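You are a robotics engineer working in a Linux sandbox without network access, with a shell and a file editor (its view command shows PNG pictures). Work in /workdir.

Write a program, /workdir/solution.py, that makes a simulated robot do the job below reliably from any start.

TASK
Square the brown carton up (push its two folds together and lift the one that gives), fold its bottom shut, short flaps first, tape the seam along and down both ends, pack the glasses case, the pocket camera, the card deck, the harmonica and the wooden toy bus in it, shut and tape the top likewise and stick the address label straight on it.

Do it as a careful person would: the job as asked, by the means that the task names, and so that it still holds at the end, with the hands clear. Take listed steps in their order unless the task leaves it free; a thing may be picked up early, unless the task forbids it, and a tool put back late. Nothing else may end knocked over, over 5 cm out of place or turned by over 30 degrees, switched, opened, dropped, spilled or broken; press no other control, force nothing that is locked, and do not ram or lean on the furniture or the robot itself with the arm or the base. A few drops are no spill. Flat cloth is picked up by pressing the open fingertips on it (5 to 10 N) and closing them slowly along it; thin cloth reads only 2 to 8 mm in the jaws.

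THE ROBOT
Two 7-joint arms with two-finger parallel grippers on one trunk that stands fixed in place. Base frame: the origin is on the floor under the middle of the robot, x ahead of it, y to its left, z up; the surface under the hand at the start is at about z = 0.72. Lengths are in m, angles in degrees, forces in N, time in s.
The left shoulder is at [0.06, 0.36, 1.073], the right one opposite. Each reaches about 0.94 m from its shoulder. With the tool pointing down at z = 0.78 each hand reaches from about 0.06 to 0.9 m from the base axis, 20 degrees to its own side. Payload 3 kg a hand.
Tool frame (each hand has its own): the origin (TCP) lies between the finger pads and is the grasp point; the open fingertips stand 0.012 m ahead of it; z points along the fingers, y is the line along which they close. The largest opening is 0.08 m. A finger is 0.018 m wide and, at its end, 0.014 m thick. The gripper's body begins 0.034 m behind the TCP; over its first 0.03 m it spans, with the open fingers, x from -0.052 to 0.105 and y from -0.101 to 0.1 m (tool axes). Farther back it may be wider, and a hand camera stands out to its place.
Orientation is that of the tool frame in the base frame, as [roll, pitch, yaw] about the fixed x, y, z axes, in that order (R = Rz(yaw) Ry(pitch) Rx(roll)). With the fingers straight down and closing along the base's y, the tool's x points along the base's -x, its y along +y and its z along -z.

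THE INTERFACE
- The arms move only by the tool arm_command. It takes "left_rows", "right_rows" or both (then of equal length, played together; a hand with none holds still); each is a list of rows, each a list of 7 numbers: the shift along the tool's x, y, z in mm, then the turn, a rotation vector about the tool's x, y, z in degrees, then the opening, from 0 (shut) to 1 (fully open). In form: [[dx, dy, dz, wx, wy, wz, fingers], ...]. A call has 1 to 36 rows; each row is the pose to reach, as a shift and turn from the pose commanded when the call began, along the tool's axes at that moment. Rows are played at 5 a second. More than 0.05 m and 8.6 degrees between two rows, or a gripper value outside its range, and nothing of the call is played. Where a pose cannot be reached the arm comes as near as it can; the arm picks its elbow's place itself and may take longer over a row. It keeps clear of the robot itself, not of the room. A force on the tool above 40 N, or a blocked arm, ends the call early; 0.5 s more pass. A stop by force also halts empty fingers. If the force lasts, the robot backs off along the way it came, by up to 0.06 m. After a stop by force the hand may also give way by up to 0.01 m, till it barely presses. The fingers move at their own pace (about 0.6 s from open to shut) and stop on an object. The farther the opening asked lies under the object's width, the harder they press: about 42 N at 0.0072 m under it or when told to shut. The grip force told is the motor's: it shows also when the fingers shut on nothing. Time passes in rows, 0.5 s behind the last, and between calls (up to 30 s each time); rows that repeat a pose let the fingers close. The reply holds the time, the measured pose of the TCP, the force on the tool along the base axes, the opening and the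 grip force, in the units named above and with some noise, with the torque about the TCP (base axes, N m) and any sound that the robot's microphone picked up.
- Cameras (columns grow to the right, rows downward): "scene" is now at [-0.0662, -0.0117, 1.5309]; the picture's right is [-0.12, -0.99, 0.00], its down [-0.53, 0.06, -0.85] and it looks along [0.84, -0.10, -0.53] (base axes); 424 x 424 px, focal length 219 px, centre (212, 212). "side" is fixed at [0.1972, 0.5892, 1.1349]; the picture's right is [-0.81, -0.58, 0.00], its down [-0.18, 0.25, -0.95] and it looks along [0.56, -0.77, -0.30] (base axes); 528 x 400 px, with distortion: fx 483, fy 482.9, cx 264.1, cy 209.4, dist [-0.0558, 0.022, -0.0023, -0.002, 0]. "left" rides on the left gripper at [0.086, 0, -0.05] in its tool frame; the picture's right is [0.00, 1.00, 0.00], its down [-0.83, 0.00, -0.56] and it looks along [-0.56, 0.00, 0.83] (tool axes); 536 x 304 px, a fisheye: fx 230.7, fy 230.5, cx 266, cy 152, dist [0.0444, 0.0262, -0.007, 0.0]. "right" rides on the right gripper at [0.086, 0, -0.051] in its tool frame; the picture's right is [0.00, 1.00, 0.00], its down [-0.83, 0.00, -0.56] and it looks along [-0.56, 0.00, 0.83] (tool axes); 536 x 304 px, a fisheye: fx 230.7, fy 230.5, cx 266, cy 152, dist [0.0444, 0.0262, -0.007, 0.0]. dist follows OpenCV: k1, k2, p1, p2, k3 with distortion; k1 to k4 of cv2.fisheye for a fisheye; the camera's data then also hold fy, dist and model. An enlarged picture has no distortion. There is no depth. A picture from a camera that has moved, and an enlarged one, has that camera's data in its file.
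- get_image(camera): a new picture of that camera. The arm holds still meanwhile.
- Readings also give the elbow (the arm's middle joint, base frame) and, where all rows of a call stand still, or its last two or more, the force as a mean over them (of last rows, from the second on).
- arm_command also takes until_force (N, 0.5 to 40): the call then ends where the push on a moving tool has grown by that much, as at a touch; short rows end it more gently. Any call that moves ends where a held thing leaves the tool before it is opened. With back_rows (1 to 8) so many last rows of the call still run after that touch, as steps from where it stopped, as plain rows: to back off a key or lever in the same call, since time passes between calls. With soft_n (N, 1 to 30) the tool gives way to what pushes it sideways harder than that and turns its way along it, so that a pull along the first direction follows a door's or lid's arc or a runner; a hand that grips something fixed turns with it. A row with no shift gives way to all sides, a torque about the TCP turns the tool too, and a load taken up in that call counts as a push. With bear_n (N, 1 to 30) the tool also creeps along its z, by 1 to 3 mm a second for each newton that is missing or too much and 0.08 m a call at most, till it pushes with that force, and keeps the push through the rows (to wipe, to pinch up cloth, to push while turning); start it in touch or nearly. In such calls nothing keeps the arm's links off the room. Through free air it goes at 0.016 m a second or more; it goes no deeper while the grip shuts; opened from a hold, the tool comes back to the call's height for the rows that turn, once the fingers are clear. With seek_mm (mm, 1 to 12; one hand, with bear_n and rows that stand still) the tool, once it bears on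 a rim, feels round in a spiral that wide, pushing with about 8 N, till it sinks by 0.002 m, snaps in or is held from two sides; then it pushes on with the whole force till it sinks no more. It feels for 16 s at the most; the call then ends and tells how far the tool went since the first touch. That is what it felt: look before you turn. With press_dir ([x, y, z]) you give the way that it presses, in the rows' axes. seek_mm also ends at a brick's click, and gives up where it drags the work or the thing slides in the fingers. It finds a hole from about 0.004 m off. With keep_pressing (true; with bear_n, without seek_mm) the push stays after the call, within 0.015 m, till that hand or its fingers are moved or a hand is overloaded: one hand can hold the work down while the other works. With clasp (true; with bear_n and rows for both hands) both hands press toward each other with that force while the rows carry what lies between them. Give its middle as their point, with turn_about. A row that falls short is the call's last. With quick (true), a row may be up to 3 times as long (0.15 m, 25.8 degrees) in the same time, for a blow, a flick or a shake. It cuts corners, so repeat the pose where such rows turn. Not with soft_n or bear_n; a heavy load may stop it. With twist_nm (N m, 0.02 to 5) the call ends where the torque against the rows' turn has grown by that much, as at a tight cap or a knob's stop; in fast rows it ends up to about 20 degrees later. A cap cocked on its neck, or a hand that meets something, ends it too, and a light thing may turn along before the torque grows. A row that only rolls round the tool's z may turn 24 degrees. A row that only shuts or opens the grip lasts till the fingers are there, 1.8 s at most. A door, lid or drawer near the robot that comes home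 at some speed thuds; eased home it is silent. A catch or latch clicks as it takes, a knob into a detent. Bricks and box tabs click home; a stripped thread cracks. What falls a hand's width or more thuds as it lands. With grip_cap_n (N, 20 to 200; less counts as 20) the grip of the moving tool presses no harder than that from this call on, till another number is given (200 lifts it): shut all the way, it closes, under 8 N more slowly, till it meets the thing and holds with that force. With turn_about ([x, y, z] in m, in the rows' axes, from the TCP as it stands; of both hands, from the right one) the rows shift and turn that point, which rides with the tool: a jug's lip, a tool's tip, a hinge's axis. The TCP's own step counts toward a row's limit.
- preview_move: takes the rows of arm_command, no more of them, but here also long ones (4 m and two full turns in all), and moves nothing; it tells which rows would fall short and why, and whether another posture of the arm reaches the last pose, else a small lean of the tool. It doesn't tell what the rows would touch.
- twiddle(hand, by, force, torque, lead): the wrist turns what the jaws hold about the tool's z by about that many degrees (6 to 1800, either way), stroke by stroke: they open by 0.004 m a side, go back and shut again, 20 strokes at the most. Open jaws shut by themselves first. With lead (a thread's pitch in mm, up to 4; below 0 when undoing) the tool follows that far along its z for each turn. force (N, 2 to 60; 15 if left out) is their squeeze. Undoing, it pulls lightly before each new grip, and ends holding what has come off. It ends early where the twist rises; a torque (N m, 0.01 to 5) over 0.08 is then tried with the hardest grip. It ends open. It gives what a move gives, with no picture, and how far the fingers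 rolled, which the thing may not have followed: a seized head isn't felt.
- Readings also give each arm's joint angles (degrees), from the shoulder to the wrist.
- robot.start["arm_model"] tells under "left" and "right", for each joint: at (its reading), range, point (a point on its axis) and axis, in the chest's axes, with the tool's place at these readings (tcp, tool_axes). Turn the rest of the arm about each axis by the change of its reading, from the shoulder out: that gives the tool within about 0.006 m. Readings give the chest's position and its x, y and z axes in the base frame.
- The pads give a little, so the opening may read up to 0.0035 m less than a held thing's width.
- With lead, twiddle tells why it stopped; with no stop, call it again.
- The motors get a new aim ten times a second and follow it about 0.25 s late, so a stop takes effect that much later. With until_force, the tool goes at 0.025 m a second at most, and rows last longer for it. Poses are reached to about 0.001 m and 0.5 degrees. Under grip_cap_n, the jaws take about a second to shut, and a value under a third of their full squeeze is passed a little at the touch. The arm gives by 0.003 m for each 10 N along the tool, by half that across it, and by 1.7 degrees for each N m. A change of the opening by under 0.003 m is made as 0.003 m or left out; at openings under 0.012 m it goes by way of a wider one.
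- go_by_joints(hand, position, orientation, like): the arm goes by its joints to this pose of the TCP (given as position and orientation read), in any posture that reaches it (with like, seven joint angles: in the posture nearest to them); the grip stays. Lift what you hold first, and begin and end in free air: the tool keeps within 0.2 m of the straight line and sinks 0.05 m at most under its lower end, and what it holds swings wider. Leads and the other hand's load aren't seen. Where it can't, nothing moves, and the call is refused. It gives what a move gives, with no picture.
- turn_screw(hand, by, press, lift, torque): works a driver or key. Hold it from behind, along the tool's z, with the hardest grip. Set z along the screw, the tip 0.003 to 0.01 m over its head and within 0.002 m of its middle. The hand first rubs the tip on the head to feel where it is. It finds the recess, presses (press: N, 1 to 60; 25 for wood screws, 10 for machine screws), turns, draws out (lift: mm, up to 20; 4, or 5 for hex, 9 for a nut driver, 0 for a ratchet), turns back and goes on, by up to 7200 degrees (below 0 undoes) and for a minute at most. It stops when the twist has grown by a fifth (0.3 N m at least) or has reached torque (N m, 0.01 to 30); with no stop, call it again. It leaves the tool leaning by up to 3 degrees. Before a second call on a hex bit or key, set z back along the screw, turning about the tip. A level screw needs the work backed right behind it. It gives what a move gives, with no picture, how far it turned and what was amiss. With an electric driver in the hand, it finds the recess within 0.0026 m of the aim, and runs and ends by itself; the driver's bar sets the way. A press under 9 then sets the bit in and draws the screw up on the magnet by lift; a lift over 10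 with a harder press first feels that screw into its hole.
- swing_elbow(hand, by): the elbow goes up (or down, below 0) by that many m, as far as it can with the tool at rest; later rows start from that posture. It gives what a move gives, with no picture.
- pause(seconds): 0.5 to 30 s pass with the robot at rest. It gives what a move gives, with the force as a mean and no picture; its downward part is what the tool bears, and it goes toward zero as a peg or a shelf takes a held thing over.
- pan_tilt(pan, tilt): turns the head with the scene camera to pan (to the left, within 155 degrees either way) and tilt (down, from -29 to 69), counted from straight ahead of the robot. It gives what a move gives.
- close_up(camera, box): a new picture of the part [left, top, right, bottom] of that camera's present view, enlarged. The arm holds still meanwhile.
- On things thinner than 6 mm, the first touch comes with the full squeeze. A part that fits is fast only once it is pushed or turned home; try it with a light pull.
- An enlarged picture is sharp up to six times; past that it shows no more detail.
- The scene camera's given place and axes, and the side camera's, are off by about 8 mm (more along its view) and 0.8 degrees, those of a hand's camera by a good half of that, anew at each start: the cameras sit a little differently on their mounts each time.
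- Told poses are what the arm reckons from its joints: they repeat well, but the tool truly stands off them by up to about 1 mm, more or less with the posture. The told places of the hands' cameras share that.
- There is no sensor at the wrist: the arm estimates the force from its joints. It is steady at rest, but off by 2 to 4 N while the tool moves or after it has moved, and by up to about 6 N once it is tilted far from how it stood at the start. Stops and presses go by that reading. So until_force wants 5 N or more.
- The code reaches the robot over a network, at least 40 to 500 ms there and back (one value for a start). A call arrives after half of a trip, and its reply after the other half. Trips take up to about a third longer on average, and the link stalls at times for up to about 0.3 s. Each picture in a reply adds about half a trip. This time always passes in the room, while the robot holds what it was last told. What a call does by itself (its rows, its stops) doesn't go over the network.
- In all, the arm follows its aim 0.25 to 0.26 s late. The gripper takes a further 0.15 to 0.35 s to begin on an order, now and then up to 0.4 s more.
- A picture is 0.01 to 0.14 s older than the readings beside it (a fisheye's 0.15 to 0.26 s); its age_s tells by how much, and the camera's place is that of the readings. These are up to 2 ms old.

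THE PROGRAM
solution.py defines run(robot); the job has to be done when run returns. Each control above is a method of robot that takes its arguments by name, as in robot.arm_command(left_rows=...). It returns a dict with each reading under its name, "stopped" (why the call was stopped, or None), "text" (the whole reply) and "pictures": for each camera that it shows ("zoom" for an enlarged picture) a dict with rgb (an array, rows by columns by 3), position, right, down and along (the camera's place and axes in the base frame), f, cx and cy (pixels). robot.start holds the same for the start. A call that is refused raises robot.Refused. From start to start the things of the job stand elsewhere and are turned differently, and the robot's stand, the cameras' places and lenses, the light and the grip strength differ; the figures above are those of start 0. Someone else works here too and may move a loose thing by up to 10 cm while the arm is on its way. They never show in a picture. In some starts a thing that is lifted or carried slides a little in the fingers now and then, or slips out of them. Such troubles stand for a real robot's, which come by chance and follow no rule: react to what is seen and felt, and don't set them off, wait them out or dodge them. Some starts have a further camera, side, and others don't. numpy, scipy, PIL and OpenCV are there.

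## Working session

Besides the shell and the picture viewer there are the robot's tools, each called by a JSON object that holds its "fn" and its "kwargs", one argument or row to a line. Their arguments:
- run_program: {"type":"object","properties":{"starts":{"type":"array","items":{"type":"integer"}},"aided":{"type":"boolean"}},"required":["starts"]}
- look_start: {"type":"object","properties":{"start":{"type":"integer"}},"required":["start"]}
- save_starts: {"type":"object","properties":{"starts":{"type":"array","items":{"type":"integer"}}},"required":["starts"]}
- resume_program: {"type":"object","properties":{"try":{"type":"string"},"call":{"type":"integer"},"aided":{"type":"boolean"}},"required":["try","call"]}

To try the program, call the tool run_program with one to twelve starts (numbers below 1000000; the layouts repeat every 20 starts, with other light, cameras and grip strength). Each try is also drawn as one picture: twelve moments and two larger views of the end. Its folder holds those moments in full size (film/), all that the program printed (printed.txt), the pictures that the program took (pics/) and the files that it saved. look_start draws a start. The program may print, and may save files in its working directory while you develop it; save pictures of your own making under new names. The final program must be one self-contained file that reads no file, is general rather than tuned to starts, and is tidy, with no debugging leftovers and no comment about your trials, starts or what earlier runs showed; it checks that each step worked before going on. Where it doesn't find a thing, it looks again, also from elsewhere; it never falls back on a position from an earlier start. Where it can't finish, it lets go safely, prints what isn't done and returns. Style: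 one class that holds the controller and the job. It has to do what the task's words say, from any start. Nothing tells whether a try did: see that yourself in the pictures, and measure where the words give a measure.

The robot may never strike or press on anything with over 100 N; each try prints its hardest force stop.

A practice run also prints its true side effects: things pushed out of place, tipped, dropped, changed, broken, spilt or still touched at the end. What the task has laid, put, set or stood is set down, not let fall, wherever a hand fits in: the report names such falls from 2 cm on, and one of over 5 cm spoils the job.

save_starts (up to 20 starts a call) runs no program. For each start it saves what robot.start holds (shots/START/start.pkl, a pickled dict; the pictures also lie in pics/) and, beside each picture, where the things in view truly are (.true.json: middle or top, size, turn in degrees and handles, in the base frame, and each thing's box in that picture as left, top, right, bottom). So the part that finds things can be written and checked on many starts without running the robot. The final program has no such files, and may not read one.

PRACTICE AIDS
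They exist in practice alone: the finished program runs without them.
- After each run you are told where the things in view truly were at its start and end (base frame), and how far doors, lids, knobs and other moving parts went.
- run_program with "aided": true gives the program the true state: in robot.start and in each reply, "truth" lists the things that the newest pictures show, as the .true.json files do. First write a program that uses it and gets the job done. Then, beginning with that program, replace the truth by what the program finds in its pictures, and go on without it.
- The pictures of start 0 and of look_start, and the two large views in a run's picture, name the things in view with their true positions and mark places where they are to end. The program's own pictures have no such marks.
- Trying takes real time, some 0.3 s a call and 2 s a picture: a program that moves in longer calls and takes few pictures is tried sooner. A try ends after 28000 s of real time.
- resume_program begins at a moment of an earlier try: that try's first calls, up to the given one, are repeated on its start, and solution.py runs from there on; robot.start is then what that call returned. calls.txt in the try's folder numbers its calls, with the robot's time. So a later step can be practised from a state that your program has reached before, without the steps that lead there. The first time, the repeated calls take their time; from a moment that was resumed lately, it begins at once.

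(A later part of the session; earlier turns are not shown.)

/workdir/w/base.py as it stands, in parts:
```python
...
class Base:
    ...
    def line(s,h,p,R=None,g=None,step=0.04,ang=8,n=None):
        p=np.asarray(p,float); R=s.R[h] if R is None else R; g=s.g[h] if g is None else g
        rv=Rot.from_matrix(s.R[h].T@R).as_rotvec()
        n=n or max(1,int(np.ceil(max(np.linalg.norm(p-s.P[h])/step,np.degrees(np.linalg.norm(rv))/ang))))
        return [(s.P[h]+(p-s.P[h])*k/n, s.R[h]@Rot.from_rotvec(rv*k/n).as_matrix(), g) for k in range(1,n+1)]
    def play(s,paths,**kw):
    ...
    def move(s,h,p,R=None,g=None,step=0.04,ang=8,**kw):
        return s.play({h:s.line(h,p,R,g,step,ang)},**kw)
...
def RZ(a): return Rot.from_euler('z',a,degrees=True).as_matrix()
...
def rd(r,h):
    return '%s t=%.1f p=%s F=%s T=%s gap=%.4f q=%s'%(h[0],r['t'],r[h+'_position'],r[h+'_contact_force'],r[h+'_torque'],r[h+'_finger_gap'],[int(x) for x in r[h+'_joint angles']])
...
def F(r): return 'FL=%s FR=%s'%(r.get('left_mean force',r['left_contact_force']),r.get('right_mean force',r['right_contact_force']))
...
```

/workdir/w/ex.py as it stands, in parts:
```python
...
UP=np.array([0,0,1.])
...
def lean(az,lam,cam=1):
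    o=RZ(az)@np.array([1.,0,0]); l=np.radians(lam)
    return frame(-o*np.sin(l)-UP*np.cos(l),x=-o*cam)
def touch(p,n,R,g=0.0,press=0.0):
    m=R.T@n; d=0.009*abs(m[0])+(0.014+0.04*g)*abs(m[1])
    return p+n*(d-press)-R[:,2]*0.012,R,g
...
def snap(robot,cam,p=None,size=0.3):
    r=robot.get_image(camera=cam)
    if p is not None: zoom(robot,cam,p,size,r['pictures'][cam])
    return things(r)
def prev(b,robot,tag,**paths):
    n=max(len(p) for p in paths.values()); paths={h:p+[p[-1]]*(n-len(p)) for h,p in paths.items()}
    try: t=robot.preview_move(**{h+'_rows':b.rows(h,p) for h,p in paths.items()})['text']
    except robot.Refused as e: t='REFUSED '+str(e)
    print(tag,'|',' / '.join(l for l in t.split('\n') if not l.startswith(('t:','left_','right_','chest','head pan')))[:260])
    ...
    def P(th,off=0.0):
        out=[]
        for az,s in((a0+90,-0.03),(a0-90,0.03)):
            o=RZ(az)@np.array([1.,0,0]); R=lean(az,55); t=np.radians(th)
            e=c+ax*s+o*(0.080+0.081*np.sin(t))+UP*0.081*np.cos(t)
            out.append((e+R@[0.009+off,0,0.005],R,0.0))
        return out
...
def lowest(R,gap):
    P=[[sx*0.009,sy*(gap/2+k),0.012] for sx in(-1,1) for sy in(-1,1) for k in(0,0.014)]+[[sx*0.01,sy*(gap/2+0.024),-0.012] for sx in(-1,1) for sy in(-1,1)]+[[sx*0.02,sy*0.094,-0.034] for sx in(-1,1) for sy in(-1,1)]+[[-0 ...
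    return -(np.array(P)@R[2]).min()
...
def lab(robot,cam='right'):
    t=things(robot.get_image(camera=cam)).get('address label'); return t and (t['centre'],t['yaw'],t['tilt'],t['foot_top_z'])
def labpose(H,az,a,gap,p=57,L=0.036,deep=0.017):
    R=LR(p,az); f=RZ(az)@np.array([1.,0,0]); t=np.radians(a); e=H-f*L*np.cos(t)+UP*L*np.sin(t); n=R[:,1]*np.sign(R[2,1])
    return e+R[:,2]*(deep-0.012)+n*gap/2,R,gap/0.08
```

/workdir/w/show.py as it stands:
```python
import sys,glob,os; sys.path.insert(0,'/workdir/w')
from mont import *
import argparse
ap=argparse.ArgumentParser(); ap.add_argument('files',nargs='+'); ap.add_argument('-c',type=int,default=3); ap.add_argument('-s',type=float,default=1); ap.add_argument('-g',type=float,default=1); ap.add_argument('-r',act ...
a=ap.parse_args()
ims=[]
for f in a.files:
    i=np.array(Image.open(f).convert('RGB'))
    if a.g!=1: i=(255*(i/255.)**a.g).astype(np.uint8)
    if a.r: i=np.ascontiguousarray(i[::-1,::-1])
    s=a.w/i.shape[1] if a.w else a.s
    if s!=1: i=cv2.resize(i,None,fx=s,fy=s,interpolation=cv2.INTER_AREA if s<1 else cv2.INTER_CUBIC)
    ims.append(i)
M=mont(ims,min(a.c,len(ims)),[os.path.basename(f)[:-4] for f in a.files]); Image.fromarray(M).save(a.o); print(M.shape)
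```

View /workdir/w/v.png

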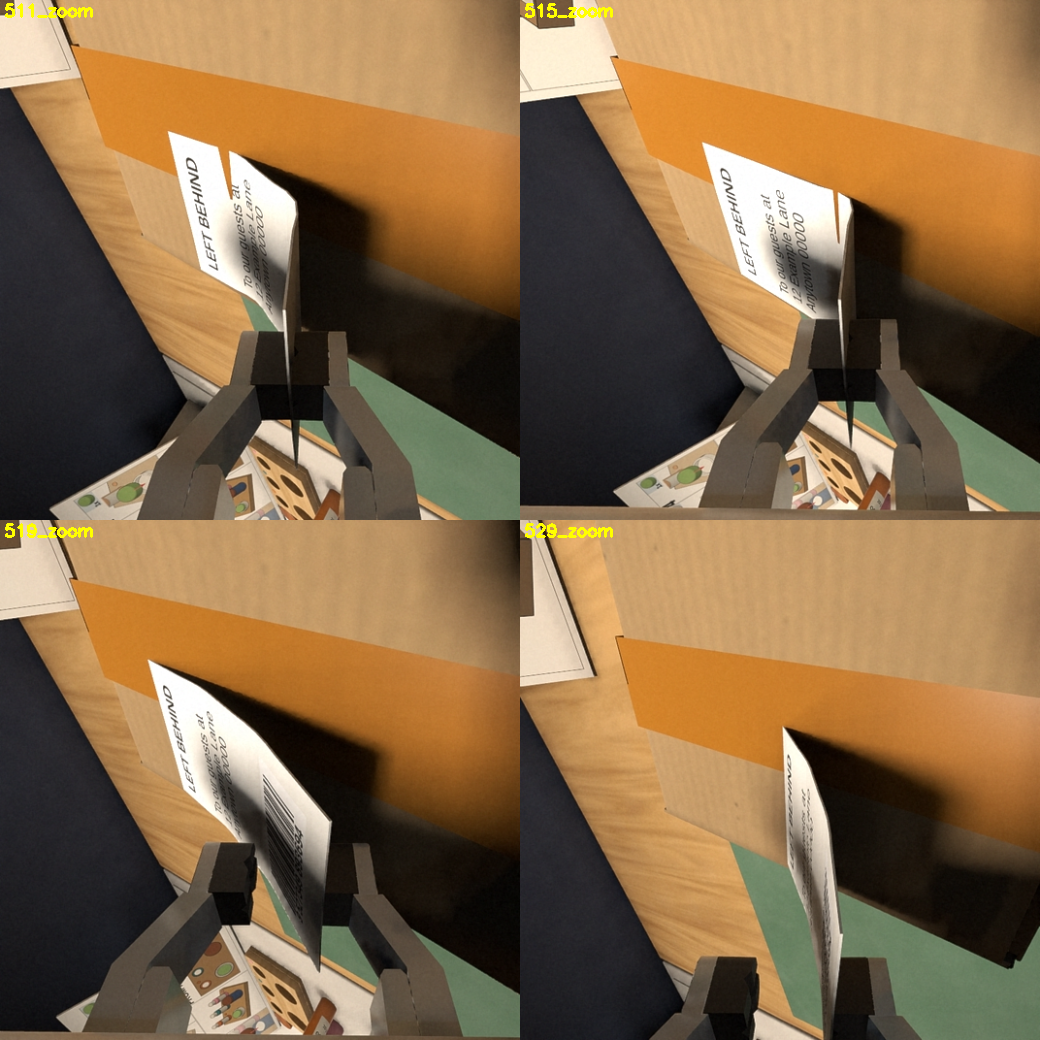

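```bash
cd /workdir; cat w/base.py w/ex.py > solution.py; cat >> solution.py <<'EOF'
def run(robot):
    b=Base(robot); b.g['right']=0; c=np.array([0.7035,-0.1745,0.8338]); az=-15.8; f=RZ(az)@np.array([1.,0,0]); lat=np.cross(UP,f)
    tip=c+f*0.057+lat*0.041; H=tip-f*0.075+UP*0.001
    print(rd(b.last,'left')); print(rd(b.last,'right'))
    RL=lean(az+75,48)
    T=lambda s,l,h,pr=0.0:touch(c+f*s+lat*l+UP*h,UP,RL,0.0,pr)
    b.move('left',*T(0.05,0.16,0.08))
    for s,l in ((0.045,0.06),(0.04,0.05),(0.01,0.06)):
        prev(b,robot,str((s,l)),left=b.line('left',*T(s,l,0.0)))
    b.move('left',*T(0.045,0.06,0.02)); r=b.move('left',*T(0.045,0.06,0.0,0.003),step=0.004); print(F(robot.pause(seconds=0.6)),lab(robot)); snap(robot,'right',tip-f*0.05,0.16)
    r=b.play({'right':[labpose(H,az,57,g,L=0.038,deep=0.019) for g in (0.013,0.013,0.013,0.02,0.02)]}); print('open',F(r),lab(robot)); snap(robot,'right',tip-f*0.05,0.16)
    p=b.P['right']
    for d in (0.008,0.016,0.03,0.06):
        r=b.move('right',p-b.R['right'][:,2]*d,step=0.004); print(d,F(r),lab(robot))
    snap(robot,'right',tip-f*0.05,0.2); print('want',tip-f*0.057)
EOF
```

```text
(no output)
```

{"fn": "resume_program", "kwargs": {
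  "try": "064_start1",
  "call": 450,
  "aided": true
}}

```text
start 1: the program crashed; ended at 776 s after 1 calls; force stops 0; side effects: parcel label is still touched; picture: runs/065_start1/film.png
truly, at the start (base frame, m): brown carton middle [0.705, -0.11, 0.731], turned -90.0 degrees; glasses case middle [0.87, 0.12, 0.746], turned -90.0 degrees; brown carton inside top [0.66, -0.11, 0.812], turned -90.0 degrees; pocket camera middle [0.77, 0.195, 0.743], turned -90.0 degrees; card deck middle [0.77, 0.074, 0.738], turned -90.0 degrees; harmonica middle [0.66, 0.12, 0.739], turned -90.0 degrees; wooden toy bus middle [0.695, -0.465, 0.746], turned -90.0 degrees; address label middle [0.825, -0.475, 0.804], turned -90.0 degrees; brown carton back bottom flap middle [0.614, -0.27, 0.74], turned to 0.0 degrees (shut 90.0, open 0.0); brown carton front bottom flap middle [0.614, -0.11, 0.731], turned to 0.0 degrees (shut 90.0, open 0.0); brown carton left bottom flap middle [0.618, -0.08, 0.737], turned to 0.0 degrees (shut 90.0, open 0.0); brown carton back wall middle [0.705, -0.27, 0.74], turned to 178.0 degrees (shut 90.0, open 0.0); brown carton left wall middle [0.705, -0.08, 0.737], turned to 2.0 degrees (shut 90.0, open 0.0); green work board middle [0.735, -0.21, 0.724], turned -90.0 degrees; brown carton back top flap middle [0.796, -0.27, 0.74], turned to 0.0 degrees (shut 90.0, open 0.0); brown carton left top flap middle [0.792, -0.08, 0.737], turned to 0.0 degrees (shut 90.0, open 0.0)
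truly, at the end (base frame, m): brown carton middle [0.68, -0.254, 0.781], turned 164.0 degrees; address label middle [0.723, -0.138, 0.85], turned -106.0 degrees; brown carton back top flap middle [0.715, -0.136, 0.832], turned to 90.2 degrees (shut 90.0, open 0.0); brown carton right top flap middle [0.635, -0.156, 0.828], turned to 90.0 degrees (shut 90.0, open 0.0); brown carton front top flap middle [0.692, -0.215, 0.832], turned to 90.2 degrees (shut 90.0, open 0.0); brown carton back wall middle [0.727, -0.097, 0.781], turned to 89.6 degrees (shut 90.0, open 0.0); brown carton right wall middle [0.596, -0.144, 0.781], turned to 90.4 degrees (shut 90.0, open 0.0); green work board middle [0.735, -0.211, 0.724], turned -90.0 degrees; brown carton left wall middle [0.811, -0.206, 0.781], turned to 90.4 degrees (shut 90.0, open 0.0); label feeder middle [0.851, -0.476, 0.766], turned -90.0 degrees
truly, parts that move: brown carton back bottom flap turns from 90 (shut) to 0 (open) degrees: 0 at the start, 0 to 0 on the way, 0 at the end; brown carton front bottom flap turns from 90 (shut) to 0 (open) degrees: 0 at the start, 0 to 0 on the way, 0 at the end; brown carton left bottom flap turns from 90 (shut) to 0 (open) degrees: 0 at the start, 0 to 0 on the way, 0 at the end; brown carton back wall turns from 90 (shut) to 0 (open) degrees: 178 at the start, 89.6 to 178 on the way, 89.6 at the end; brown carton left wall turns from 90 (shut) to 0 (open) degrees: 2 at the start, 2 to 90.4 on the way, 90.4 at the end; brown carton back top flap turns from 90 (shut) to 0 (open) degrees: 0 at the start, 0 to 90.3 on the way, 90.2 at the end; brown carton left top flap turns from 90 (shut) to 0 (open) degrees: 0 at the start, 0 to 90 on the way, 90 at the end; brown carton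 front top flap turns from 90 (shut) to 0 (open) degrees: 90.2 at the start, 90.2 to 90.2 on the way, 90.2 at the end
l t=773.4 p=[0.5492, 0.2496, 1.0438] F=[0.2, 0.7, 1.0] T=[-0.06, -0.03, -0.11] gap=0.0722 q=[-15, -6, 27, 129, 3, 56, 10]
r t=773.4 p=[0.6794, -0.1261, 0.8612] F=[-0.7, 0.4, 0.7] T=[-0.23, 0.06, 0.06] gap=0.0004 q=[56, 37, -36, 118, -19, 6, -25]
NOTE left hand out of reach, approached as far as the arm can: row 9 (row 9: the arm is stretched; short by 0.038 m and 7.0 degrees)
OFF left [ 0.8   -0.026  0.929] [0.7509, 0.0271, 0.9504]
STOP l t=776.3 p=[0.7509, 0.0271, 0.9504] F=[-1.0, -0.4, 1.6] T=[0.21, -0.14, -0.13] gap=0.0121 q=[9, 74, 28, 22, 10, 96, 67]
```

```bash
cd /workdir; cat w/base.py w/ex.py > solution.py; cat >> solution.py <<'EOF'
def run(robot):
    b=Base(robot); b.g['right']=0; c=np.array([0.7035,-0.1745,0.8338]); az=-15.8; f=RZ(az)@np.array([1.,0,0]); lat=np.cross(UP,f)
    tip=c+f*0.057+lat*0.041; H=tip-f*0.075+UP*0.001
    ok=[]
    for la in (95,105,115):
      for lam in (50,42):
        RL=lean(az+la,lam)
        T=lambda s,l,h,pr=0.0:touch(c+f*s+lat*l+UP*h,UP,RL,0.0,pr)
        prev(b,robot,str((la,lam)),left=[T(0.045,0.12,0.06),T(0.045,0.06,0.0),T(0.03,0.05,0.0),T(0.005,0.06,0.0)])
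    RL=lean(az+105,50)
    b.move('left',*T(0.045,0.12,0.06))
    b.move('left',*T(0.045,0.06,0.02)); r=b.move('left',*T(0.045,0.06,0.0,0.003),step=0.004); print(F(robot.pause(seconds=0.6)),lab(robot)); snap(robot,'right',tip-f*0.05,0.16)
    r=b.play({'right':[labpose(H,az,57,g,L=0.038,deep=0.019) for g in (0.013,0.013,0.013,0.02,0.02)]}); print('open',F(r),lab(robot)); snap(robot,'right',tip-f*0.05,0.16)
    p=b.P['right']
    for d in (0.008,0.016,0.03,0.06):
        r=b.move('right',p-b.R['right'][:,2]*d,step=0.004); print(d,F(r),lab(robot))
    snap(robot,'right',tip-f*0.05,0.2); print('want',tip-f*0.057)
EOF
```

```text
(no output)
```

{"fn": "resume_program", "kwargs": {
  "try": "064_start1",
  "call": 450,
  "aided": true
}}

```text
start 1: the program ran to its end; ended at 791 s after 27 calls; force stops 0; side effects: parcel label is still touched; picture: runs/066_start1/film.png
truly, at the start (base frame, m): brown carton middle [0.705, -0.11, 0.731], turned -90.0 degrees; glasses case middle [0.87, 0.12, 0.746], turned -90.0 degrees; brown carton inside top [0.66, -0.11, 0.812], turned -90.0 degrees; pocket camera middle [0.77, 0.195, 0.743], turned -90.0 degrees; card deck middle [0.77, 0.074, 0.738], turned -90.0 degrees; harmonica middle [0.66, 0.12, 0.739], turned -90.0 degrees; wooden toy bus middle [0.695, -0.465, 0.746], turned -90.0 degrees; address label middle [0.825, -0.475, 0.804], turned -90.0 degrees; brown carton back bottom flap middle [0.614, -0.27, 0.74], turned to 0.0 degrees (shut 90.0, open 0.0); brown carton front bottom flap middle [0.614, -0.11, 0.731], turned to 0.0 degrees (shut 90.0, open 0.0); brown carton left bottom flap middle [0.618, -0.08, 0.737], turned to 0.0 degrees (shut 90.0, open 0.0); brown carton back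 wall middle [0.705, -0.27, 0.74], turned to 178.0 degrees (shut 90.0, open 0.0); brown carton left wall middle [0.705, -0.08, 0.737], turned to 2.0 degrees (shut 90.0, open 0.0); green work board middle [0.735, -0.21, 0.724], turned -90.0 degrees; brown carton back top flap middle [0.796, -0.27, 0.74], turned to 0.0 degrees (shut 90.0, open 0.0); brown carton left top flap middle [0.792, -0.08, 0.737], turned to 0.0 degrees (shut 90.0, open 0.0)
truly, at the end (base frame, m): brown carton middle [0.68, -0.256, 0.781], turned 164.0 degrees; address label middle [0.714, -0.138, 0.834], turned -105.0 degrees; brown carton back top flap middle [0.715, -0.138, 0.832], turned to 90.3 degrees (shut 90.0, open 0.0); brown carton back wall middle [0.727, -0.099, 0.781], turned to 89.6 degrees (shut 90.0, open 0.0); brown carton right top flap middle [0.635, -0.158, 0.828], turned to 90.0 degrees (shut 90.0, open 0.0); brown carton left wall middle [0.811, -0.208, 0.781], turned to 90.4 degrees (shut 90.0, open 0.0); brown carton front top flap middle [0.691, -0.217, 0.832], turned to 90.2 degrees (shut 90.0, open 0.0); brown carton back bottom flap middle [0.715, -0.138, 0.731], turned to 90.0 degrees (shut 90.0, open 0.0); brown carton right wall middle [0.596, -0.147, 0.781], turned to 90.4 degrees (shut 90.0, open 0.0); green work board middle [0.735, -0.211, 0.724], turned -90.0 degrees; label feeder middle [0.851, -0.476, 0.766], turned -90.0 degrees
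truly, parts that move: brown carton back bottom flap turns from 90 (shut) to 0 (open) degrees: 0 at the start, 0 to 90 on the way, 90 at the end; brown carton front bottom flap turns from 90 (shut) to 0 (open) degrees: 0 at the start, 0 to 0 on the way, 0 at the end; brown carton left bottom flap turns from 90 (shut) to 0 (open) degrees: 0 at the start, 0 to 0 on the way, 0 at the end; brown carton back wall turns from 90 (shut) to 0 (open) degrees: 178 at the start, 89.6 to 178 on the way, 89.6 at the end; brown carton left wall turns from 90 (shut) to 0 (open) degrees: 2 at the start, 2 to 90.4 on the way, 90.4 at the end; brown carton back top flap turns from 90 (shut) to 0 (open) degrees: 0 at the start, 0 to 90.3 on the way, 90.3 at the end; brown carton left top flap turns from 90 (shut) to 0 (open) degrees: 0 at the start, 0 to 0 on the way, 0 at the end; brown carton right top flap turns from 90 (shut) to 0 (open) degrees: 90 at the start, 90 to 90 on the way, 90 at the end
(95, 50) | left hand would fall short: row 2 (row 2: the arm is stretched; short by 0.011 m and 0.0 degrees; another posture of the arm reaches the last pose)
(95, 42) | left hand would fall short: row 2 (row 2: the arm is stretched; short by 0.031 m and 0.0 degrees; another posture of the arm reaches the last pose)
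(105, 50) | every row is in reach
(105, 42) | every row is in reach
(115, 50) | every row is in reach
(115, 42) | left hand would fall short: row 3, 4 (row 3: the arm would meet the other arm; short by 0.018 m and 0.0 degrees; no clear posture reaches the last pose from here; it does with the tool turned by [-15.0, -2.0, 0.0] degrees about the base axes)
FL=[8.39, 9.54, 6.77] FR=[-8.46, -9.96, 1.34] ([0.722, -0.141, 0.85], -105.0, 0, [0.833, 0.866])
open FL=[11.8, 6.8, 6.0] FR=[-12.0, -7.1, 2.0] ([0.722, -0.14, 0.849], -105.0, 0, [0.833, 0.865])
0.008 FL=[3.1, 6.1, 7.4] FR=[-2.4, -5.6, 0.7] ([0.723, -0.141, 0.85], -105.0, 0, [0.833, 0.867])
0.016 FL=[1.8, 0.6, 8.6] FR=[0.1, -2.3, -0.6] ([0.723, -0.141, 0.85], -105.0, 0, [0.833, 0.867])
0.03 FL=[0.4, 0.2, 9.6] FR=[1.0, 0.5, -0.3] ([0.714, -0.138, 0.834], -105.0, 0, [0.833, 0.834])
0.06 FL=[-0.3, -0.2, 8.2] FR=[0.7, 0.6, 0.4] ([0.714, -0.138, 0.834], -105.0, 0, [0.833, 0.834])
want [ 0.71466349 -0.13504906  0.8338    ]
```

```bash
cd /workdir; python w/show.py $(ls runs/066_start1/pics/*zoom*.png | tail -3) $(ls runs/066_start1/film/* | tail -1) -c 2 -w 520; ls runs/066_start1/film; tail -30 runs/066_start1/calls.txt | head -14
```

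```text
(1040, 1040, 3)
00_773s.png
01_773s.png
02_773s.png
03_773s.png
04_773s.png
05_773s.png
06_791s.png
07_791s.png
08_791s.png
09_791s.png
10_791s.png
11_791s.png
448 773.0 s get_image
449 773.2 s get_image
450 773.4 s close_up
451 773.5 s preview_move
452 773.6 s preview_move
453 773.7 s preview_move
454 773.8 s preview_move
455 773.9 s preview_move
456 774.0 s preview_move
457 777.3 s arm_command
458 778.4 s arm_command
459 780.2 s arm_command
460 781.5 s pause
461 781.5 s get_image
```

View /workdir/w/v.png

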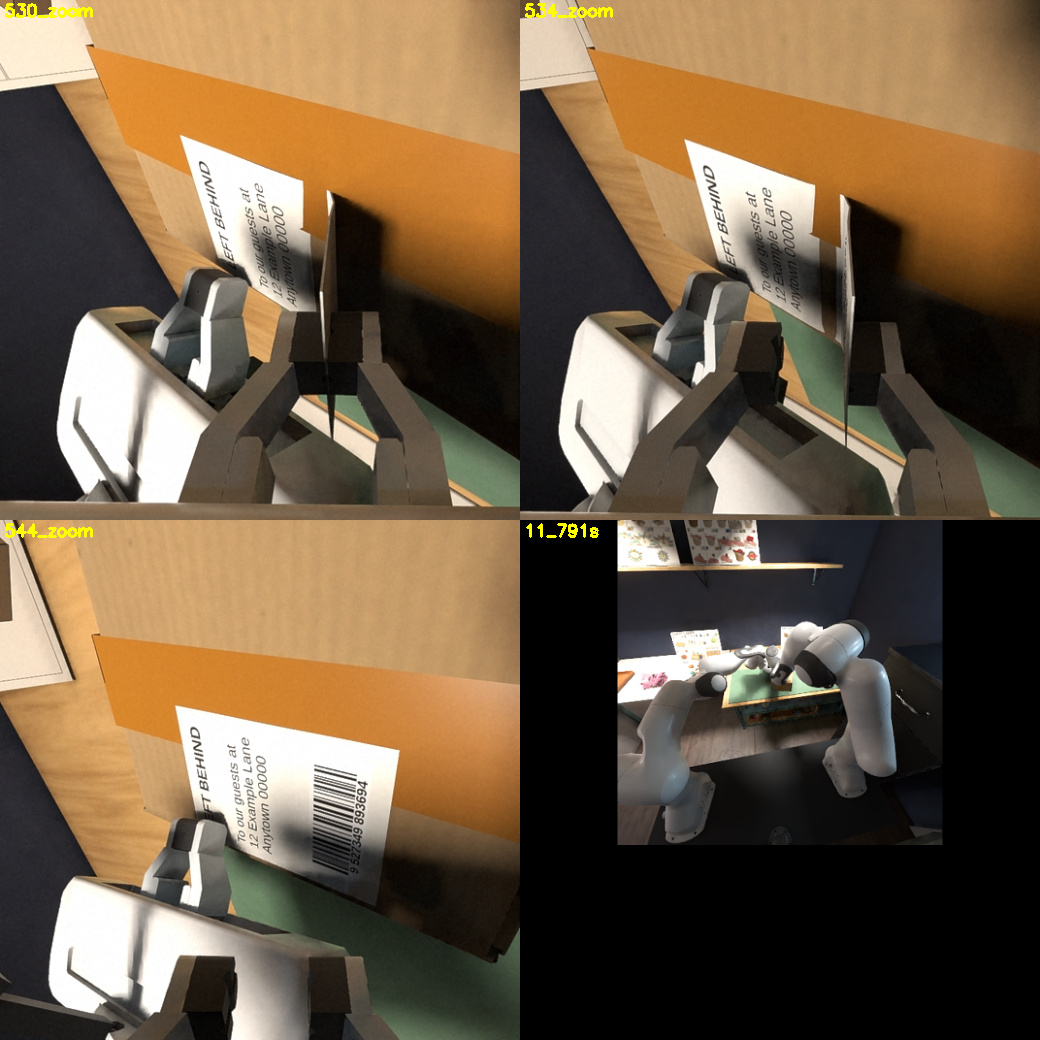

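```bash
cd /workdir
cat > w/hull.py <<'EOF'
import numpy as np
exec(open('/workdir/w/base.py').read()); exec(open('/workdir/w/ex.py').read())
from scipy.spatial import ConvexHull
from scipy.optimize import minimize
def boxp(x,y,z): return np.array([[a,b,c] for a in x for b in y for c in z])
BODY=np.vstack([boxp((-.02,.02),(-.094,.094),(-.034,)),boxp((-.02,.02),(-.1,.1),(-.04,-.1)),boxp((-.03,.03),(-.03,.03),(-.11,))])
BUMP=boxp((-.052,-.02),(-.02,.02),(-.044,-.08))
CAM=np.array([[x,y,z] for x,z in((.096,-.05),(.105,-.068),(.07,-.045),(.08,-.085),(.02,-.09),(.02,-.07)) for y in(-.025,.025)])
L7=np.array([[.044*np.cos(t),.044*np.sin(t),z] for t in np.arange(12)*np.pi/6 for z in(-.108,-.26)])
def parts(p,R,g,convex):
    F=[boxp((-.01,.01),(s*g*.04,s*(g*.04+.014)),(.012,)).tolist()+boxp((-.01,.01),(s*g*.04,s*(g*.04+.024)),(-.012,-.034)).tolist() for s in(-1,1)]
    P={'body':np.vstack([BODY,BUMP])} if convex else {'body':BODY,'bump':BUMP}
    P.update(cam=CAM,l7=L7,f1=np.array(F[0]),f2=np.array(F[1]))
    return {k:v@R.T+p for k,v in P.items()}
DIRS=np.random.RandomState(0).randn(6000,3); DIRS/=np.linalg.norm(DIRS,axis=1)[:,None]
def sep(A,B): return ((A@DIRS.T).min(0)-(B@DIRS.T).max(0)).max()
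def clear(a,b,convex=True):
    A,B=parts(*a,convex),parts(*b,convex)
    return min((round(sep(x,y),4),k,l) for k,x in A.items() for l,y in B.items())
def wd(h,p,R):
    d=p-.2104*R[:,2]-[.06,.36 if h=='left' else -.36,1.073]; par=d@R[:,2]
    return np.hypot(np.linalg.norm(d-par*R[:,2])-.088,par)
EOF
cat > w/k7.py <<'EOF'
exec(open('/workdir/w/hull.py').read())
c=np.array([0.7035,-0.1745,0.8338]); az=-15.8; f=RZ(az)@np.array([1.,0,0]); lat=np.cross(UP,f)
def conf(s0,off,la,lam,spin,pitch=57,s=0.047,l=0.062):
    H=c+f*(s0-0.018)+lat*(0.041+off)+UP*0.001
    R=labpose(H,az,57,0.0,p=pitch,L=0.038,deep=0.019); RL=lean(az+la,lam)@RZ(spin)
    L=touch(c+f*(s0+s)+lat*l,UP,RL)
    return clear(L,R),clear(L,R,False),round(wd('left',*L[:2]),3),round(lowest(RL,0)-lowest(RL,0),3)
print(conf(0,0,105,50,0,s=.045,l=.06))
for s0 in (0,-0.03):
 for off in (0,-0.022):
  for la,lam,spin in ((105,50,0),(90,50,0),(75,50,0),(90,65,0),(75,65,0),(90,75,0),(60,60,0),(90,60,25),(90,60,-25)):
    print(s0,off,la,lam,spin,conf(s0,off,la,lam,spin)[:3])
EOF
python w/k7.py | sed 's/np.float64//g'
```

```text
(((-0.0174), 'body', 'body'), ((-0.0174), 'body', 'bump'), (0.699), (0.0))
0 0 105 50 0 (((-0.0152), 'body', 'body'), ((-0.0152), 'body', 'bump'), (0.7))
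0 0 90 50 0 (((-0.0056), 'cam', 'body'), ((-0.0056), 'cam', 'body'), (0.737))
0 0 75 50 0 (((-0.0071), 'cam', 'body'), ((-0.0071), 'cam', 'body'), (0.78))
0 0 90 65 0 (((0.0145), 'cam', 'body'), ((0.0161), 'cam', 'body'), (0.74))
0 0 75 65 0 (((0.0217), 'cam', 'body'), ((0.0223), 'cam', 'body'), (0.791))
0 0 90 75 0 (((0.026), 'body', 'body'), ((0.026), 'body', 'bump'), (0.745))
0 0 60 60 0 (((0.0175), 'cam', 'body'), ((0.0175), 'cam', 'body'), (0.838))
0 0 90 60 25 (((0.0), 'cam', 'body'), ((0.0069), 'cam', 'body'), (0.738))
0 0 90 60 -25 (((-0.0129), 'body', 'body'), ((-0.0035), 'body', 'bump'), (0.738))
0 -0.022 105 50 0 (((-0.0002), 'body', 'body'), ((-0.0002), 'body', 'bump'), (0.7))
0 -0.022 90 50 0 (((0.0072), 'cam', 'body'), ((0.0083), 'cam', 'body'), (0.737))
0 -0.022 75 50 0 (((0.0126), 'cam', 'body'), ((0.0137), 'cam', 'body'), (0.78))
0 -0.022 90 65 0 (((0.0322), 'body', 'body'), ((0.0322), 'body', 'bump'), (0.74))
0 -0.022 75 65 0 (((0.0421), 'cam', 'body'), ((0.0434), 'cam', 'body'), (0.791))
0 -0.022 90 75 0 (((0.0399), 'body', 'body'), ((0.0399), 'body', 'bump'), (0.745))
0 -0.022 60 60 0 (((0.0359), 'cam', 'body'), ((0.0359), 'cam', 'body'), (0.838))
0 -0.022 90 60 25 (((0.0205), 'cam', 'body'), ((0.0287), 'cam', 'body'), (0.738))
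0 -0.022 90 60 -25 (((0.0076), 'body', 'body'), ((0.0101), 'body', 'bump'), (0.738))
-0.03 0 105 50 0 (((-0.0152), 'body', 'body'), ((-0.0152), 'body', 'bump'), (0.671))
-0.03 0 90 50 0 (((-0.0056), 'cam', 'body'), ((-0.0056), 'cam', 'body'), (0.708))
-0.03 0 75 50 0 (((-0.0071), 'cam', 'body'), ((-0.0071), 'cam', 'body'), (0.75))
-0.03 0 90 65 0 (((0.0145), 'cam', 'body'), ((0.0161), 'cam', 'body'), (0.71))
-0.03 0 75 65 0 (((0.0217), 'cam', 'body'), ((0.0223), 'cam', 'body'), (0.761))
-0.03 0 90 75 0 (((0.026), 'body', 'body'), ((0.026), 'body', 'bump'), (0.716))
-0.03 0 60 60 0 (((0.0175), 'cam', 'body'), ((0.0175), 'cam', 'body'), (0.809))
-0.03 0 90 60 25 (((0.0), 'cam', 'body'), ((0.0069), 'cam', 'body'), (0.708))
-0.03 0 90 60 -25 (((-0.0129), 'body', 'body'), ((-0.0035), 'body', 'bump'), (0.708))
-0.03 -0.022 105 50 0 (((-0.0002), 'body', 'body'), ((-0.0002), 'body', 'bump'), (0.671))
-0.03 -0.022 90 50 0 (((0.0072), 'cam', 'body'), ((0.0083), 'cam', 'body'), (0.708))
-0.03 -0.022 75 50 0 (((0.0126), 'cam', 'body'), ((0.0137), 'cam', 'body'), (0.75))
-0.03 -0.022 90 65 0 (((0.0322), 'body', 'body'), ((0.0322), 'body', 'bump'), (0.71))
-0.03 -0.022 75 65 0 (((0.0421), 'cam', 'body'), ((0.0434), 'cam', 'body'), (0.761))
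-0.03 -0.022 90 75 0 (((0.0399), 'body', 'body'), ((0.0399), 'body', 'bump'), (0.716))
-0.03 -0.022 60 60 0 (((0.0359), 'cam', 'body'), ((0.0359), 'cam', 'body'), (0.809))
-0.03 -0.022 90 60 25 (((0.0205), 'cam', 'body'), ((0.0287), 'cam', 'body'), (0.708))
-0.03 -0.022 90 60 -25 (((0.0076), 'body', 'body'), ((0.0101), 'body', 'bump'), (0.708))
```

```bash
cd /workdir; for r in 025 030 044 045 047 051 053 054 056 057 061; do echo "#### $r"; sed -n '/^def run/,$p' runs/${r}_start1/solution.py; done
```

```text
#### 025
def run(robot):
    b=Base(robot)
    c,n,T=carton(robot); n=unit([n[0],n[1],0])
    roll(b,robot,np.array([c[0],c[1],0.84]),n,0.1135,np.array([0.68+0.0275,-0.13,ZB+0.131]),0.92,g=0.9,a0=-45,n2=np.array([0,1.,0]))
    print(b.last['right_elbow'],b.last['right_joint angles'],b.last['left_joint angles'])
    both(b,([0.6,0.15,1.1],DOWN,0.0),([0.64,-0.36,1.1],DOWN,0.5))
    c,n,T=carton(robot)
    zoom(robot,'scene',[0.66,-0.13,0.86],0.45)
    # yaw
    n=unit([n[0],n[1],0]); psi0=np.degrees(np.arctan2(n[1],n[0]))-90
    def pin(psi,z,g,cc=c): return np.array([cc[0],cc[1],z])+RZ(psi)@[0,-0.112,0],RZ(psi)@DOWN,g
    b.move('right',*pin(psi0,1.04,0.4)); b.move('right',*pin(psi0,0.98,0.4),step=0.02); r=b.play({'right':[pin(psi0,0.98,0.0)]*5},grip_cap_n=20); print(rd(r,'right'))
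    b.move('right',*pin(psi0,0.982,0.0))
    c2=np.array([0.68,-0.12,0])
    b.play({'right':[pin(psi0+(-90-psi0)*k/18,0.982,0.0,c+(c2-c)*k/18) for k in range(1,19)]})
    b.move('right',*pin(-90,0.98,0.0,c2)); b.play({'right':[pin(-90,0.98,0.3,c2)]*4}); b.move('right',*pin(-90,1.05,0.3,c2))
    b.move('right',[0.6,-0.33,1.1])
    c,n,T=carton(robot); dump(T)
    zoom(robot,'scene',[0.66,-0.13,0.86],0.45)
#### 030
def run(robot):
    b=Base(robot)
    c=np.array([0.6805,-0.129,0.907]); ax=np.array([0,1.,0])
    shorts(b,robot,c,ax)
    both(b,([0.55,0.15,1.1],DOWN,0.0),([0.64,-0.26,1.06],RZ(-45)@DOWN,0.4))
    c,n,T=carton(robot)
    yaw(b,robot,c*[1,1,0],np.degrees(np.arctan2(n[1],n[0]))-90,np.array([0.68,-0.12,0]),90)
    b.move('right',[0.72,-0.26,1.05],RZ(90)@DOWN,0.0)
    c,n,T=carton(robot); dump(T); c[2]=0.911; n=unit([-n[0],-n[1],0])
    longs(b,robot,c,n)
    print(rd(b.last,'left'));print(rd(b.last,'right'))
    zoom(robot,'scene',c,0.45)
#### 044
def run(robot):
    b=Base(robot)
    c,n,T=carton(robot)
    yaw(b,robot,c*[1,1,0],np.degrees(np.arctan2(n[1],n[0]))-90,np.array([0.705,-0.168,0]),68)
    b.move('right',[0.72,-0.30,1.05],RZ(90)@DOWN,0.0)
    c,n,T=carton(robot); c[2]=0.911; n=unit([-n[0],-n[1],0])
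    longs(b,robot,c,n); print(rd(b.last,'left'))
    b.move('left',b.P['left']-UP*0.002)
    c,n,T=carton(robot); c[2]=0.9128; psi=np.degrees(np.arctan2(n[1],n[0]))%360
    ax=RZ(psi-180)@np.array([1.,0,0]); lat=np.cross(UP,ax)
    getgun(b,robot)
    b.move('right',*gunpose(c+[0,-0.15,0],psi,-0.13,0.06,-25)); b.move('right',*gunpose(c,psi,-0.14,0.03,0))
    def go(*K,step=0.006):
        gunpath(b,c,psi,[go.k,*K],step); go.k=K[-1]; print(K[-1],FR(b.last),b.last['right_finger_gap'])
    go.k=(-0.14,0.03,0)
    go((-0.133,-0.05,10),step=0.015); print(rd(b.last,'right'))
    go((-0.121,-0.05,10),step=0.003); go((-0.121,-0.005,10)); go((-0.119,0.004,10),(-0.114,0.009,5),(-0.105,0.0095,0)); go((-0.01,0.0095,-10))
    print(ang(robot,'side')[0])
    b.move('left',b.P['left']+UP*0.025); RL=lean(psi-180+95,50); print(ang(robot,'side')[0],FR(b.last))
    b.move('left',*touch(c+lat*0.055+UP*0.02,UP,RL,0.9)); r=b.move('left',*touch(c+lat*0.055,UP,RL,0.9,0.005),step=0.005); print(FR(r,'left'))
    print(ang(robot,'side')[0],FR(b.last))
    go((0.03,0.009,-15)); go((0.07,0.009,-20)); go((0.108,0.008,-35)); go((0.113,0.008,-55)); go((0.122,0.007,-62),(0.128,0,-66),(0.128,-0.008,-68),(0.119,-0.010,-68))
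    go((0.119,-0.03,-68)); go((0.119,-0.05,-68)); print(rd(b.last,'right'))
    go((0.135,-0.05,-68)); snap(robot,'side',c+[-0.11,0.03,-0.04],0.18)
    go((0.135,0.03,-55),step=0.02); go((0.13,0.09,-35),step=0.02)
    b.move('right',*gunpose(c+[0,-0.15,0],psi,0.08,0.09,-35)); print(rd(b.last,'right'))
    b.move('left',b.P['left']+[0,0.03,0.05]); b.move('left',[0.55,0.25,1.05],DOWN)
    b.move('right',[0.66,-0.6,1.0],TG); snap(robot,'scene',c+[0,0,-0.03],0.3); carton(robot)
    b.move('right',PG+[0,0,0.03],step=0.02); r=b.move('right',PG+[0,0,0.001],step=0.004); print(rd(r,'right'))
    b.play({'right':[(b.P['right'],TG,0.7)]*4}); b.move('right',PG+[-0.02,0,0.12]); b.move('right',[0.6,-0.4,1.05],DOWN)
    print(snap(robot,'right').get('red tape gun'))
#### 045
def run(robot):
    b=Base(robot)
    c=np.array([0.7035,-0.173,0]); n=RZ(-12)@np.array([0,1.,0]); c2=np.array([0.69,-0.14,0])
    flip(b,robot,c,n,c2,n)
    both(b,([0.55,0.25,1.05],DOWN,1.0),([0.68,-0.25,1.03],RZ(-12)@DOWN,0.4))
    c,a,T=carton(robot)
    yaw(b,robot,c2,78,np.array([0.68,-0.12,0]),0,z=0.897,lift=0.015)
    b.move('right',[0.6,-0.4,1.05],DOWN)
    c,a,T=carton(robot); dump(T)
    pic=robot.get_image(camera='scene')['pictures']['scene']; e=np.array(pic['position'])
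    p=np.array([0.5,0.1,1.1]); v=unit(p+[0,0,0.07]-e)
    for R in(frame(np.cross(v,[0,-1,0])*-1,y=-v),):
        pass
    z=unit(-UP+v*(UP@v)); print(z)
    for R in(frame(z,x=-v),frame(z,y=v)):
        b.move('left',p,R,1.0); print(rd(b.last,'left'),b.last['left_orientation']); snap(robot,'scene',p-z*0.1,0.36)
    b.move('left',[0.55,0.25,1.05],DOWN)
#### 047
def run(robot):
    b=Base(robot); c=np.array([0.6925,-0.1405,0.832]); ax=unit([0.978,-0.21,0])
    prebend(b,robot,c,ax)
    both(b,([0.55,0.25,1.05],RZ(-90)@DOWN,1.0),([0.64,-0.2,1.02],RZ(30)@DOWN,0.4)); print(ang(robot)[0])
    turn(b,robot,c,168,np.array([0.68,-0.22,0]),90,0.1117,0.897,0.012)
    b.move('right',[0.6,-0.4,1.05],DOWN)
    c,ax,T=carton(robot); ax=unit(ax*np.sign(ax[1])*[1,1,0]); c[2]=0.7365; dump(T)
    S=np.array([0.59,0.09]); RL=RZ(-90)@DOWN; RS=RZ(-90)@TI
    bring(b,robot,np.array([0.87,0.135,0.753]),RY(-14)@RX(-20)@RL,S+[0,0.015],RX(-20)@RL)
    b.move('right',[S[0],S[1],0.98],RS,1.0); t=see(robot)['glasses case']
    grab(b,robot,'right',[*t['centre'][:2],0.753],RZ(t['yaw']%180-90)@RS); put(b,robot,c,ax,-25,0.031,0.054); push(b,robot,c,ax,1); b.move('right',*inpose(c,ax,0,0.25,1.0),step=0.025)
    b.move('right',[0.66,-0.465,0.98],RZ(90)@TI); grab(b,robot,'right',[0.695,-0.465,0.758],RY(-19)@RZ(90)@TI); b.move('right',[0.66,-0.465,0.87])
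    put(b,robot,c,ax,18,0.04,0.039); push(b,robot,c,ax,-1); b.move('right',*inpose(c,ax,0,0.25,1.0),step=0.025)
#### 051
def run(robot):
    b=Base(robot); c=np.array([0.684,-0.2195,0.7365]); ax=RZ(92)@np.array([1.,0,0])
    S=np.array([0.59,0.09]); RL=RZ(-90)@DOWN; RS=RZ(-90)@TI
    def take(n,z):
        b.move('right',[S[0],S[1],0.98],RS,1.0); grab2(b,robot,'right',n,z,lambda a:RZ(a)@RS)
    out=lambda:b.move('right',*inpose(c,ax,0,0.25,0.8),step=0.025)
    take('pocket camera',0.748); put(b,robot,c,ax,-25,0.031,0.055); push(b,robot,c,ax,1); out()
    b.move('right',[0.66,-0.465,0.98],RZ(90)@TI); grab2(b,robot,'right','wooden toy bus',0.758,lambda a:RY(-19)@RZ(90+a)@TI); b.move('right',[0.66,-0.465,0.87])
    put(b,robot,c,ax,18,0.036,0.039); push(b,robot,c,ax,-1); out()
    bring(b,robot,np.array([0.77,0.074,0.746]),RX(-15)@RL,S,RX(-15)@RL)
    take('card deck',0.748); put(b,robot,c,ax,0,0.028,0.057); out()
    R=lean(165,47); p=np.array([0.87+0.0174,0.16,0.729+0.045])
    b.move('left',p+[-0.01,0,0.08],R,0.0); b.move('left',p+[0,0,0.015]); print(FR(b.move('left',p,step=0.004),'left')); print(FR(b.move('left',p+[-0.09,0,0],step=0.01),'left'))
    b.move('left',b.P['left']+[0,0,0.1]); b.move('left',[0.72,0.12,0.93],RL,1.0); see(robot,'left')
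#### 053
def run(robot):
    b=Base(robot); c=np.array([0.684,-0.2195,0.7365]); ax=RZ(92)@np.array([1.,0,0])
    S=np.array([0.585,0.09]); RL=RZ(-90)@DOWN; RS=RZ(-90)@TI
    b.move('left',[0.6,0.3,0.98],DOWN)
    R=RZ(24)@RY(-12)@RX(-45)@RZ(90)@DOWN; p=np.array([0.87-0.003,0.12+0.012,ZB+0.003+lowest(R,0.08)]); print(p)
    b.move('left',p+[-0.03,0.03,0.10],R,1.0); r=b.move('left',p+UP*0.03); r=b.move('left',p,step=0.006); print(rd(r,'left')); see(robot,'left')
    p2=p
    r=b.play({'left':[(p2,R,0.0)]*6},grip_cap_n=20); print(rd(r,'left')); see(robot,'left')
    r=b.move('left',p2+UP*0.06,step=0.01); print(rd(r,'left')); see(robot,'left')
    M=RZ(-24); r=b.move('left',[S[0],S[1]+0.012,p2[2]+0.06],M@R); print(rd(r,'left'))
    r=b.move('left',[S[0],S[1]+0.012,p2[2]+0.001],step=0.008); b.play({'left':[(b.P['left'],b.R['left'],1.0)]*4}); b.move('left',b.P['left']+UP*0.08); b.move('left',[0.55,0.42,0.98],DOWN)
    def take(n,z):
        b.move('right',[S[0],S[1],0.98],RS,1.0); grab2(b,robot,'right',n,z,lambda a:RZ(a)@RS)
    out=lambda:b.move('right',*inpose(c,ax,0,0.25,0.8),step=0.025)
    take('glasses case',0.749); put(b,robot,c,ax,25,0.034,0.054); push(b,robot,c,ax,-1); out()
    bring(b,robot,np.array([0.77,0.074,0.746]),RX(-15)@RZ(90)@DOWN,S,RX(-15)@RZ(90)@DOWN)
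    take('card deck',0.748); put(b,robot,c,ax,0,0.022,0.057); out()
    b.move('right',[0.66,-0.465,0.98],RZ(90)@TI); grab2(b,robot,'right','wooden toy bus',0.758,lambda a:RY(-19)@RZ(90+a)@TI); b.move('right',[0.66,-0.465,0.87])
    put(b,robot,c,ax,3,0.052,0.039); out()
    take('harmonica',0.747); put(b,robot,c,ax,0,0.073,0.027); out()
#### 054
def run(robot):
    b=Base(robot); c=np.array([0.6845,-0.2205,0.828]); ax=RZ(92)@np.array([1.,0,0])
    b.move('right',[0.64,-0.42,1.02],DOWN,1.0); b.move('left',[0.62,0.1,1.02],DOWN,1.0)
    shorts2(b,robot,c,ax,[(0.037,-0.022),(0.035,-0.027),(0.034,-0.030)],[30])
    see(robot,'scene')
#### 056
def run(robot):
    b=Base(robot); c=np.array([0.684,-0.221,0.832])
    b.move('left',[0.6,0.25,1.05],DOWN,1.0); b.move('right',[0.62,-0.3,1.03],RZ(-45)@DOWN)
    drag(b,robot,c,182,np.array([0.70,-0.17,0.832]),253)
    b.move('right',[0.72,-0.30,1.05],RZ(90)@DOWN,0.0)
    c,n,T=carton(robot); c[2]=0.832; n=unit([n[0],n[1],0])*np.sign(n[0])
    longs2(b,robot,c,n); print(rd(b.last,'left')); carton(robot)
#### 057
def run(robot):
    b=Base(robot); b.g['right']=0
    c,n,T=carton(robot); c[2]=0.832; ax=unit([n[0],n[1],0])*np.sign(n[0]); t0=-36
    a0=np.degrees(np.arctan2(ax[1],ax[0])); RL=lean(a0+135,45); RR=lean(a0-65,48,-1)
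    P=lambda th,pr=0.0:(lfpose('left',c,ax,-0.045,0.068,th,RL,pr),lfpose('right',c,ax,-0.035,np.interp(th,[50,90],[0.068,0.045]),th,RR,pr))
    L,R=P(t0,-0.025); both(b,(L[0]+UP*0.12,RL,0.0),(R[0]+UP*0.12,RR,0.0)); both(b,L,R)
    K=[P(th,np.interp(th,[t0,0,30,80,90],[-0.01,0,0.002,0.002,0.004])) for th in range(t0,13,6)]
    b.play({'left':[k[0] for k in K],'right':[k[1] for k in K]})
    for th in list(range(18,67,6))+[72,78,84,90]:
        both(b,*P(th,0.002),n=2); s=ang(robot)[0]; print(th,F(b.last),' '.join(w for w in s.split() if 'tofl' in w),s[-36:])
#### 061
def run(robot):
    b=Base(robot); b.g['right']=0; c=np.array([0.7035,-0.1745,0.8338]); psi=164.2
    def go(*K,step=0.006):
        gunpath(b,c,psi,[go.k,*K],step); go.k=K[-1]; print(np.round(K[-1],4),FR(b.last),b.last['right_finger_gap'])
    go.k=(-0.133,-0.05,10)
    for s in (-0.129,-0.127,-0.125,-0.123,-0.121,-0.119,-0.117): go((s,-0.05,10))
    for z in np.arange(-0.044,-0.004,0.006): go((-0.117,z,10))
    go((-0.119,0.004,10),(-0.114,0.009,5),(-0.105,0.0095,0)); go((-0.01,0.0095,-10))
    go((-0.01,0.13,-20),step=0.02); b.move('right',[0.66,-0.6,1.0],TG)
    b.move('left',b.P['left']+[0,0.03,0.05]); b.move('left',[0.6,0.1,1.0],DOWN); b.move('left',[0.75,0.0,0.95],RZ(90)@DOWN); b.move('left',[0.80,-0.10,0.90],RX(-25)@RZ(140)@DOWN)
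    snap(robot,'left',[0.812,-0.205,0.78],0.2)
```

```bash
cd /workdir
python w/show.py $(for i in 0 2 3 5 7 9 11 12 14 16 17 19; do echo shots/$i/pics/000_right.png; done) -c 3 -w 480
```

```text
(1088, 1440, 3)
```

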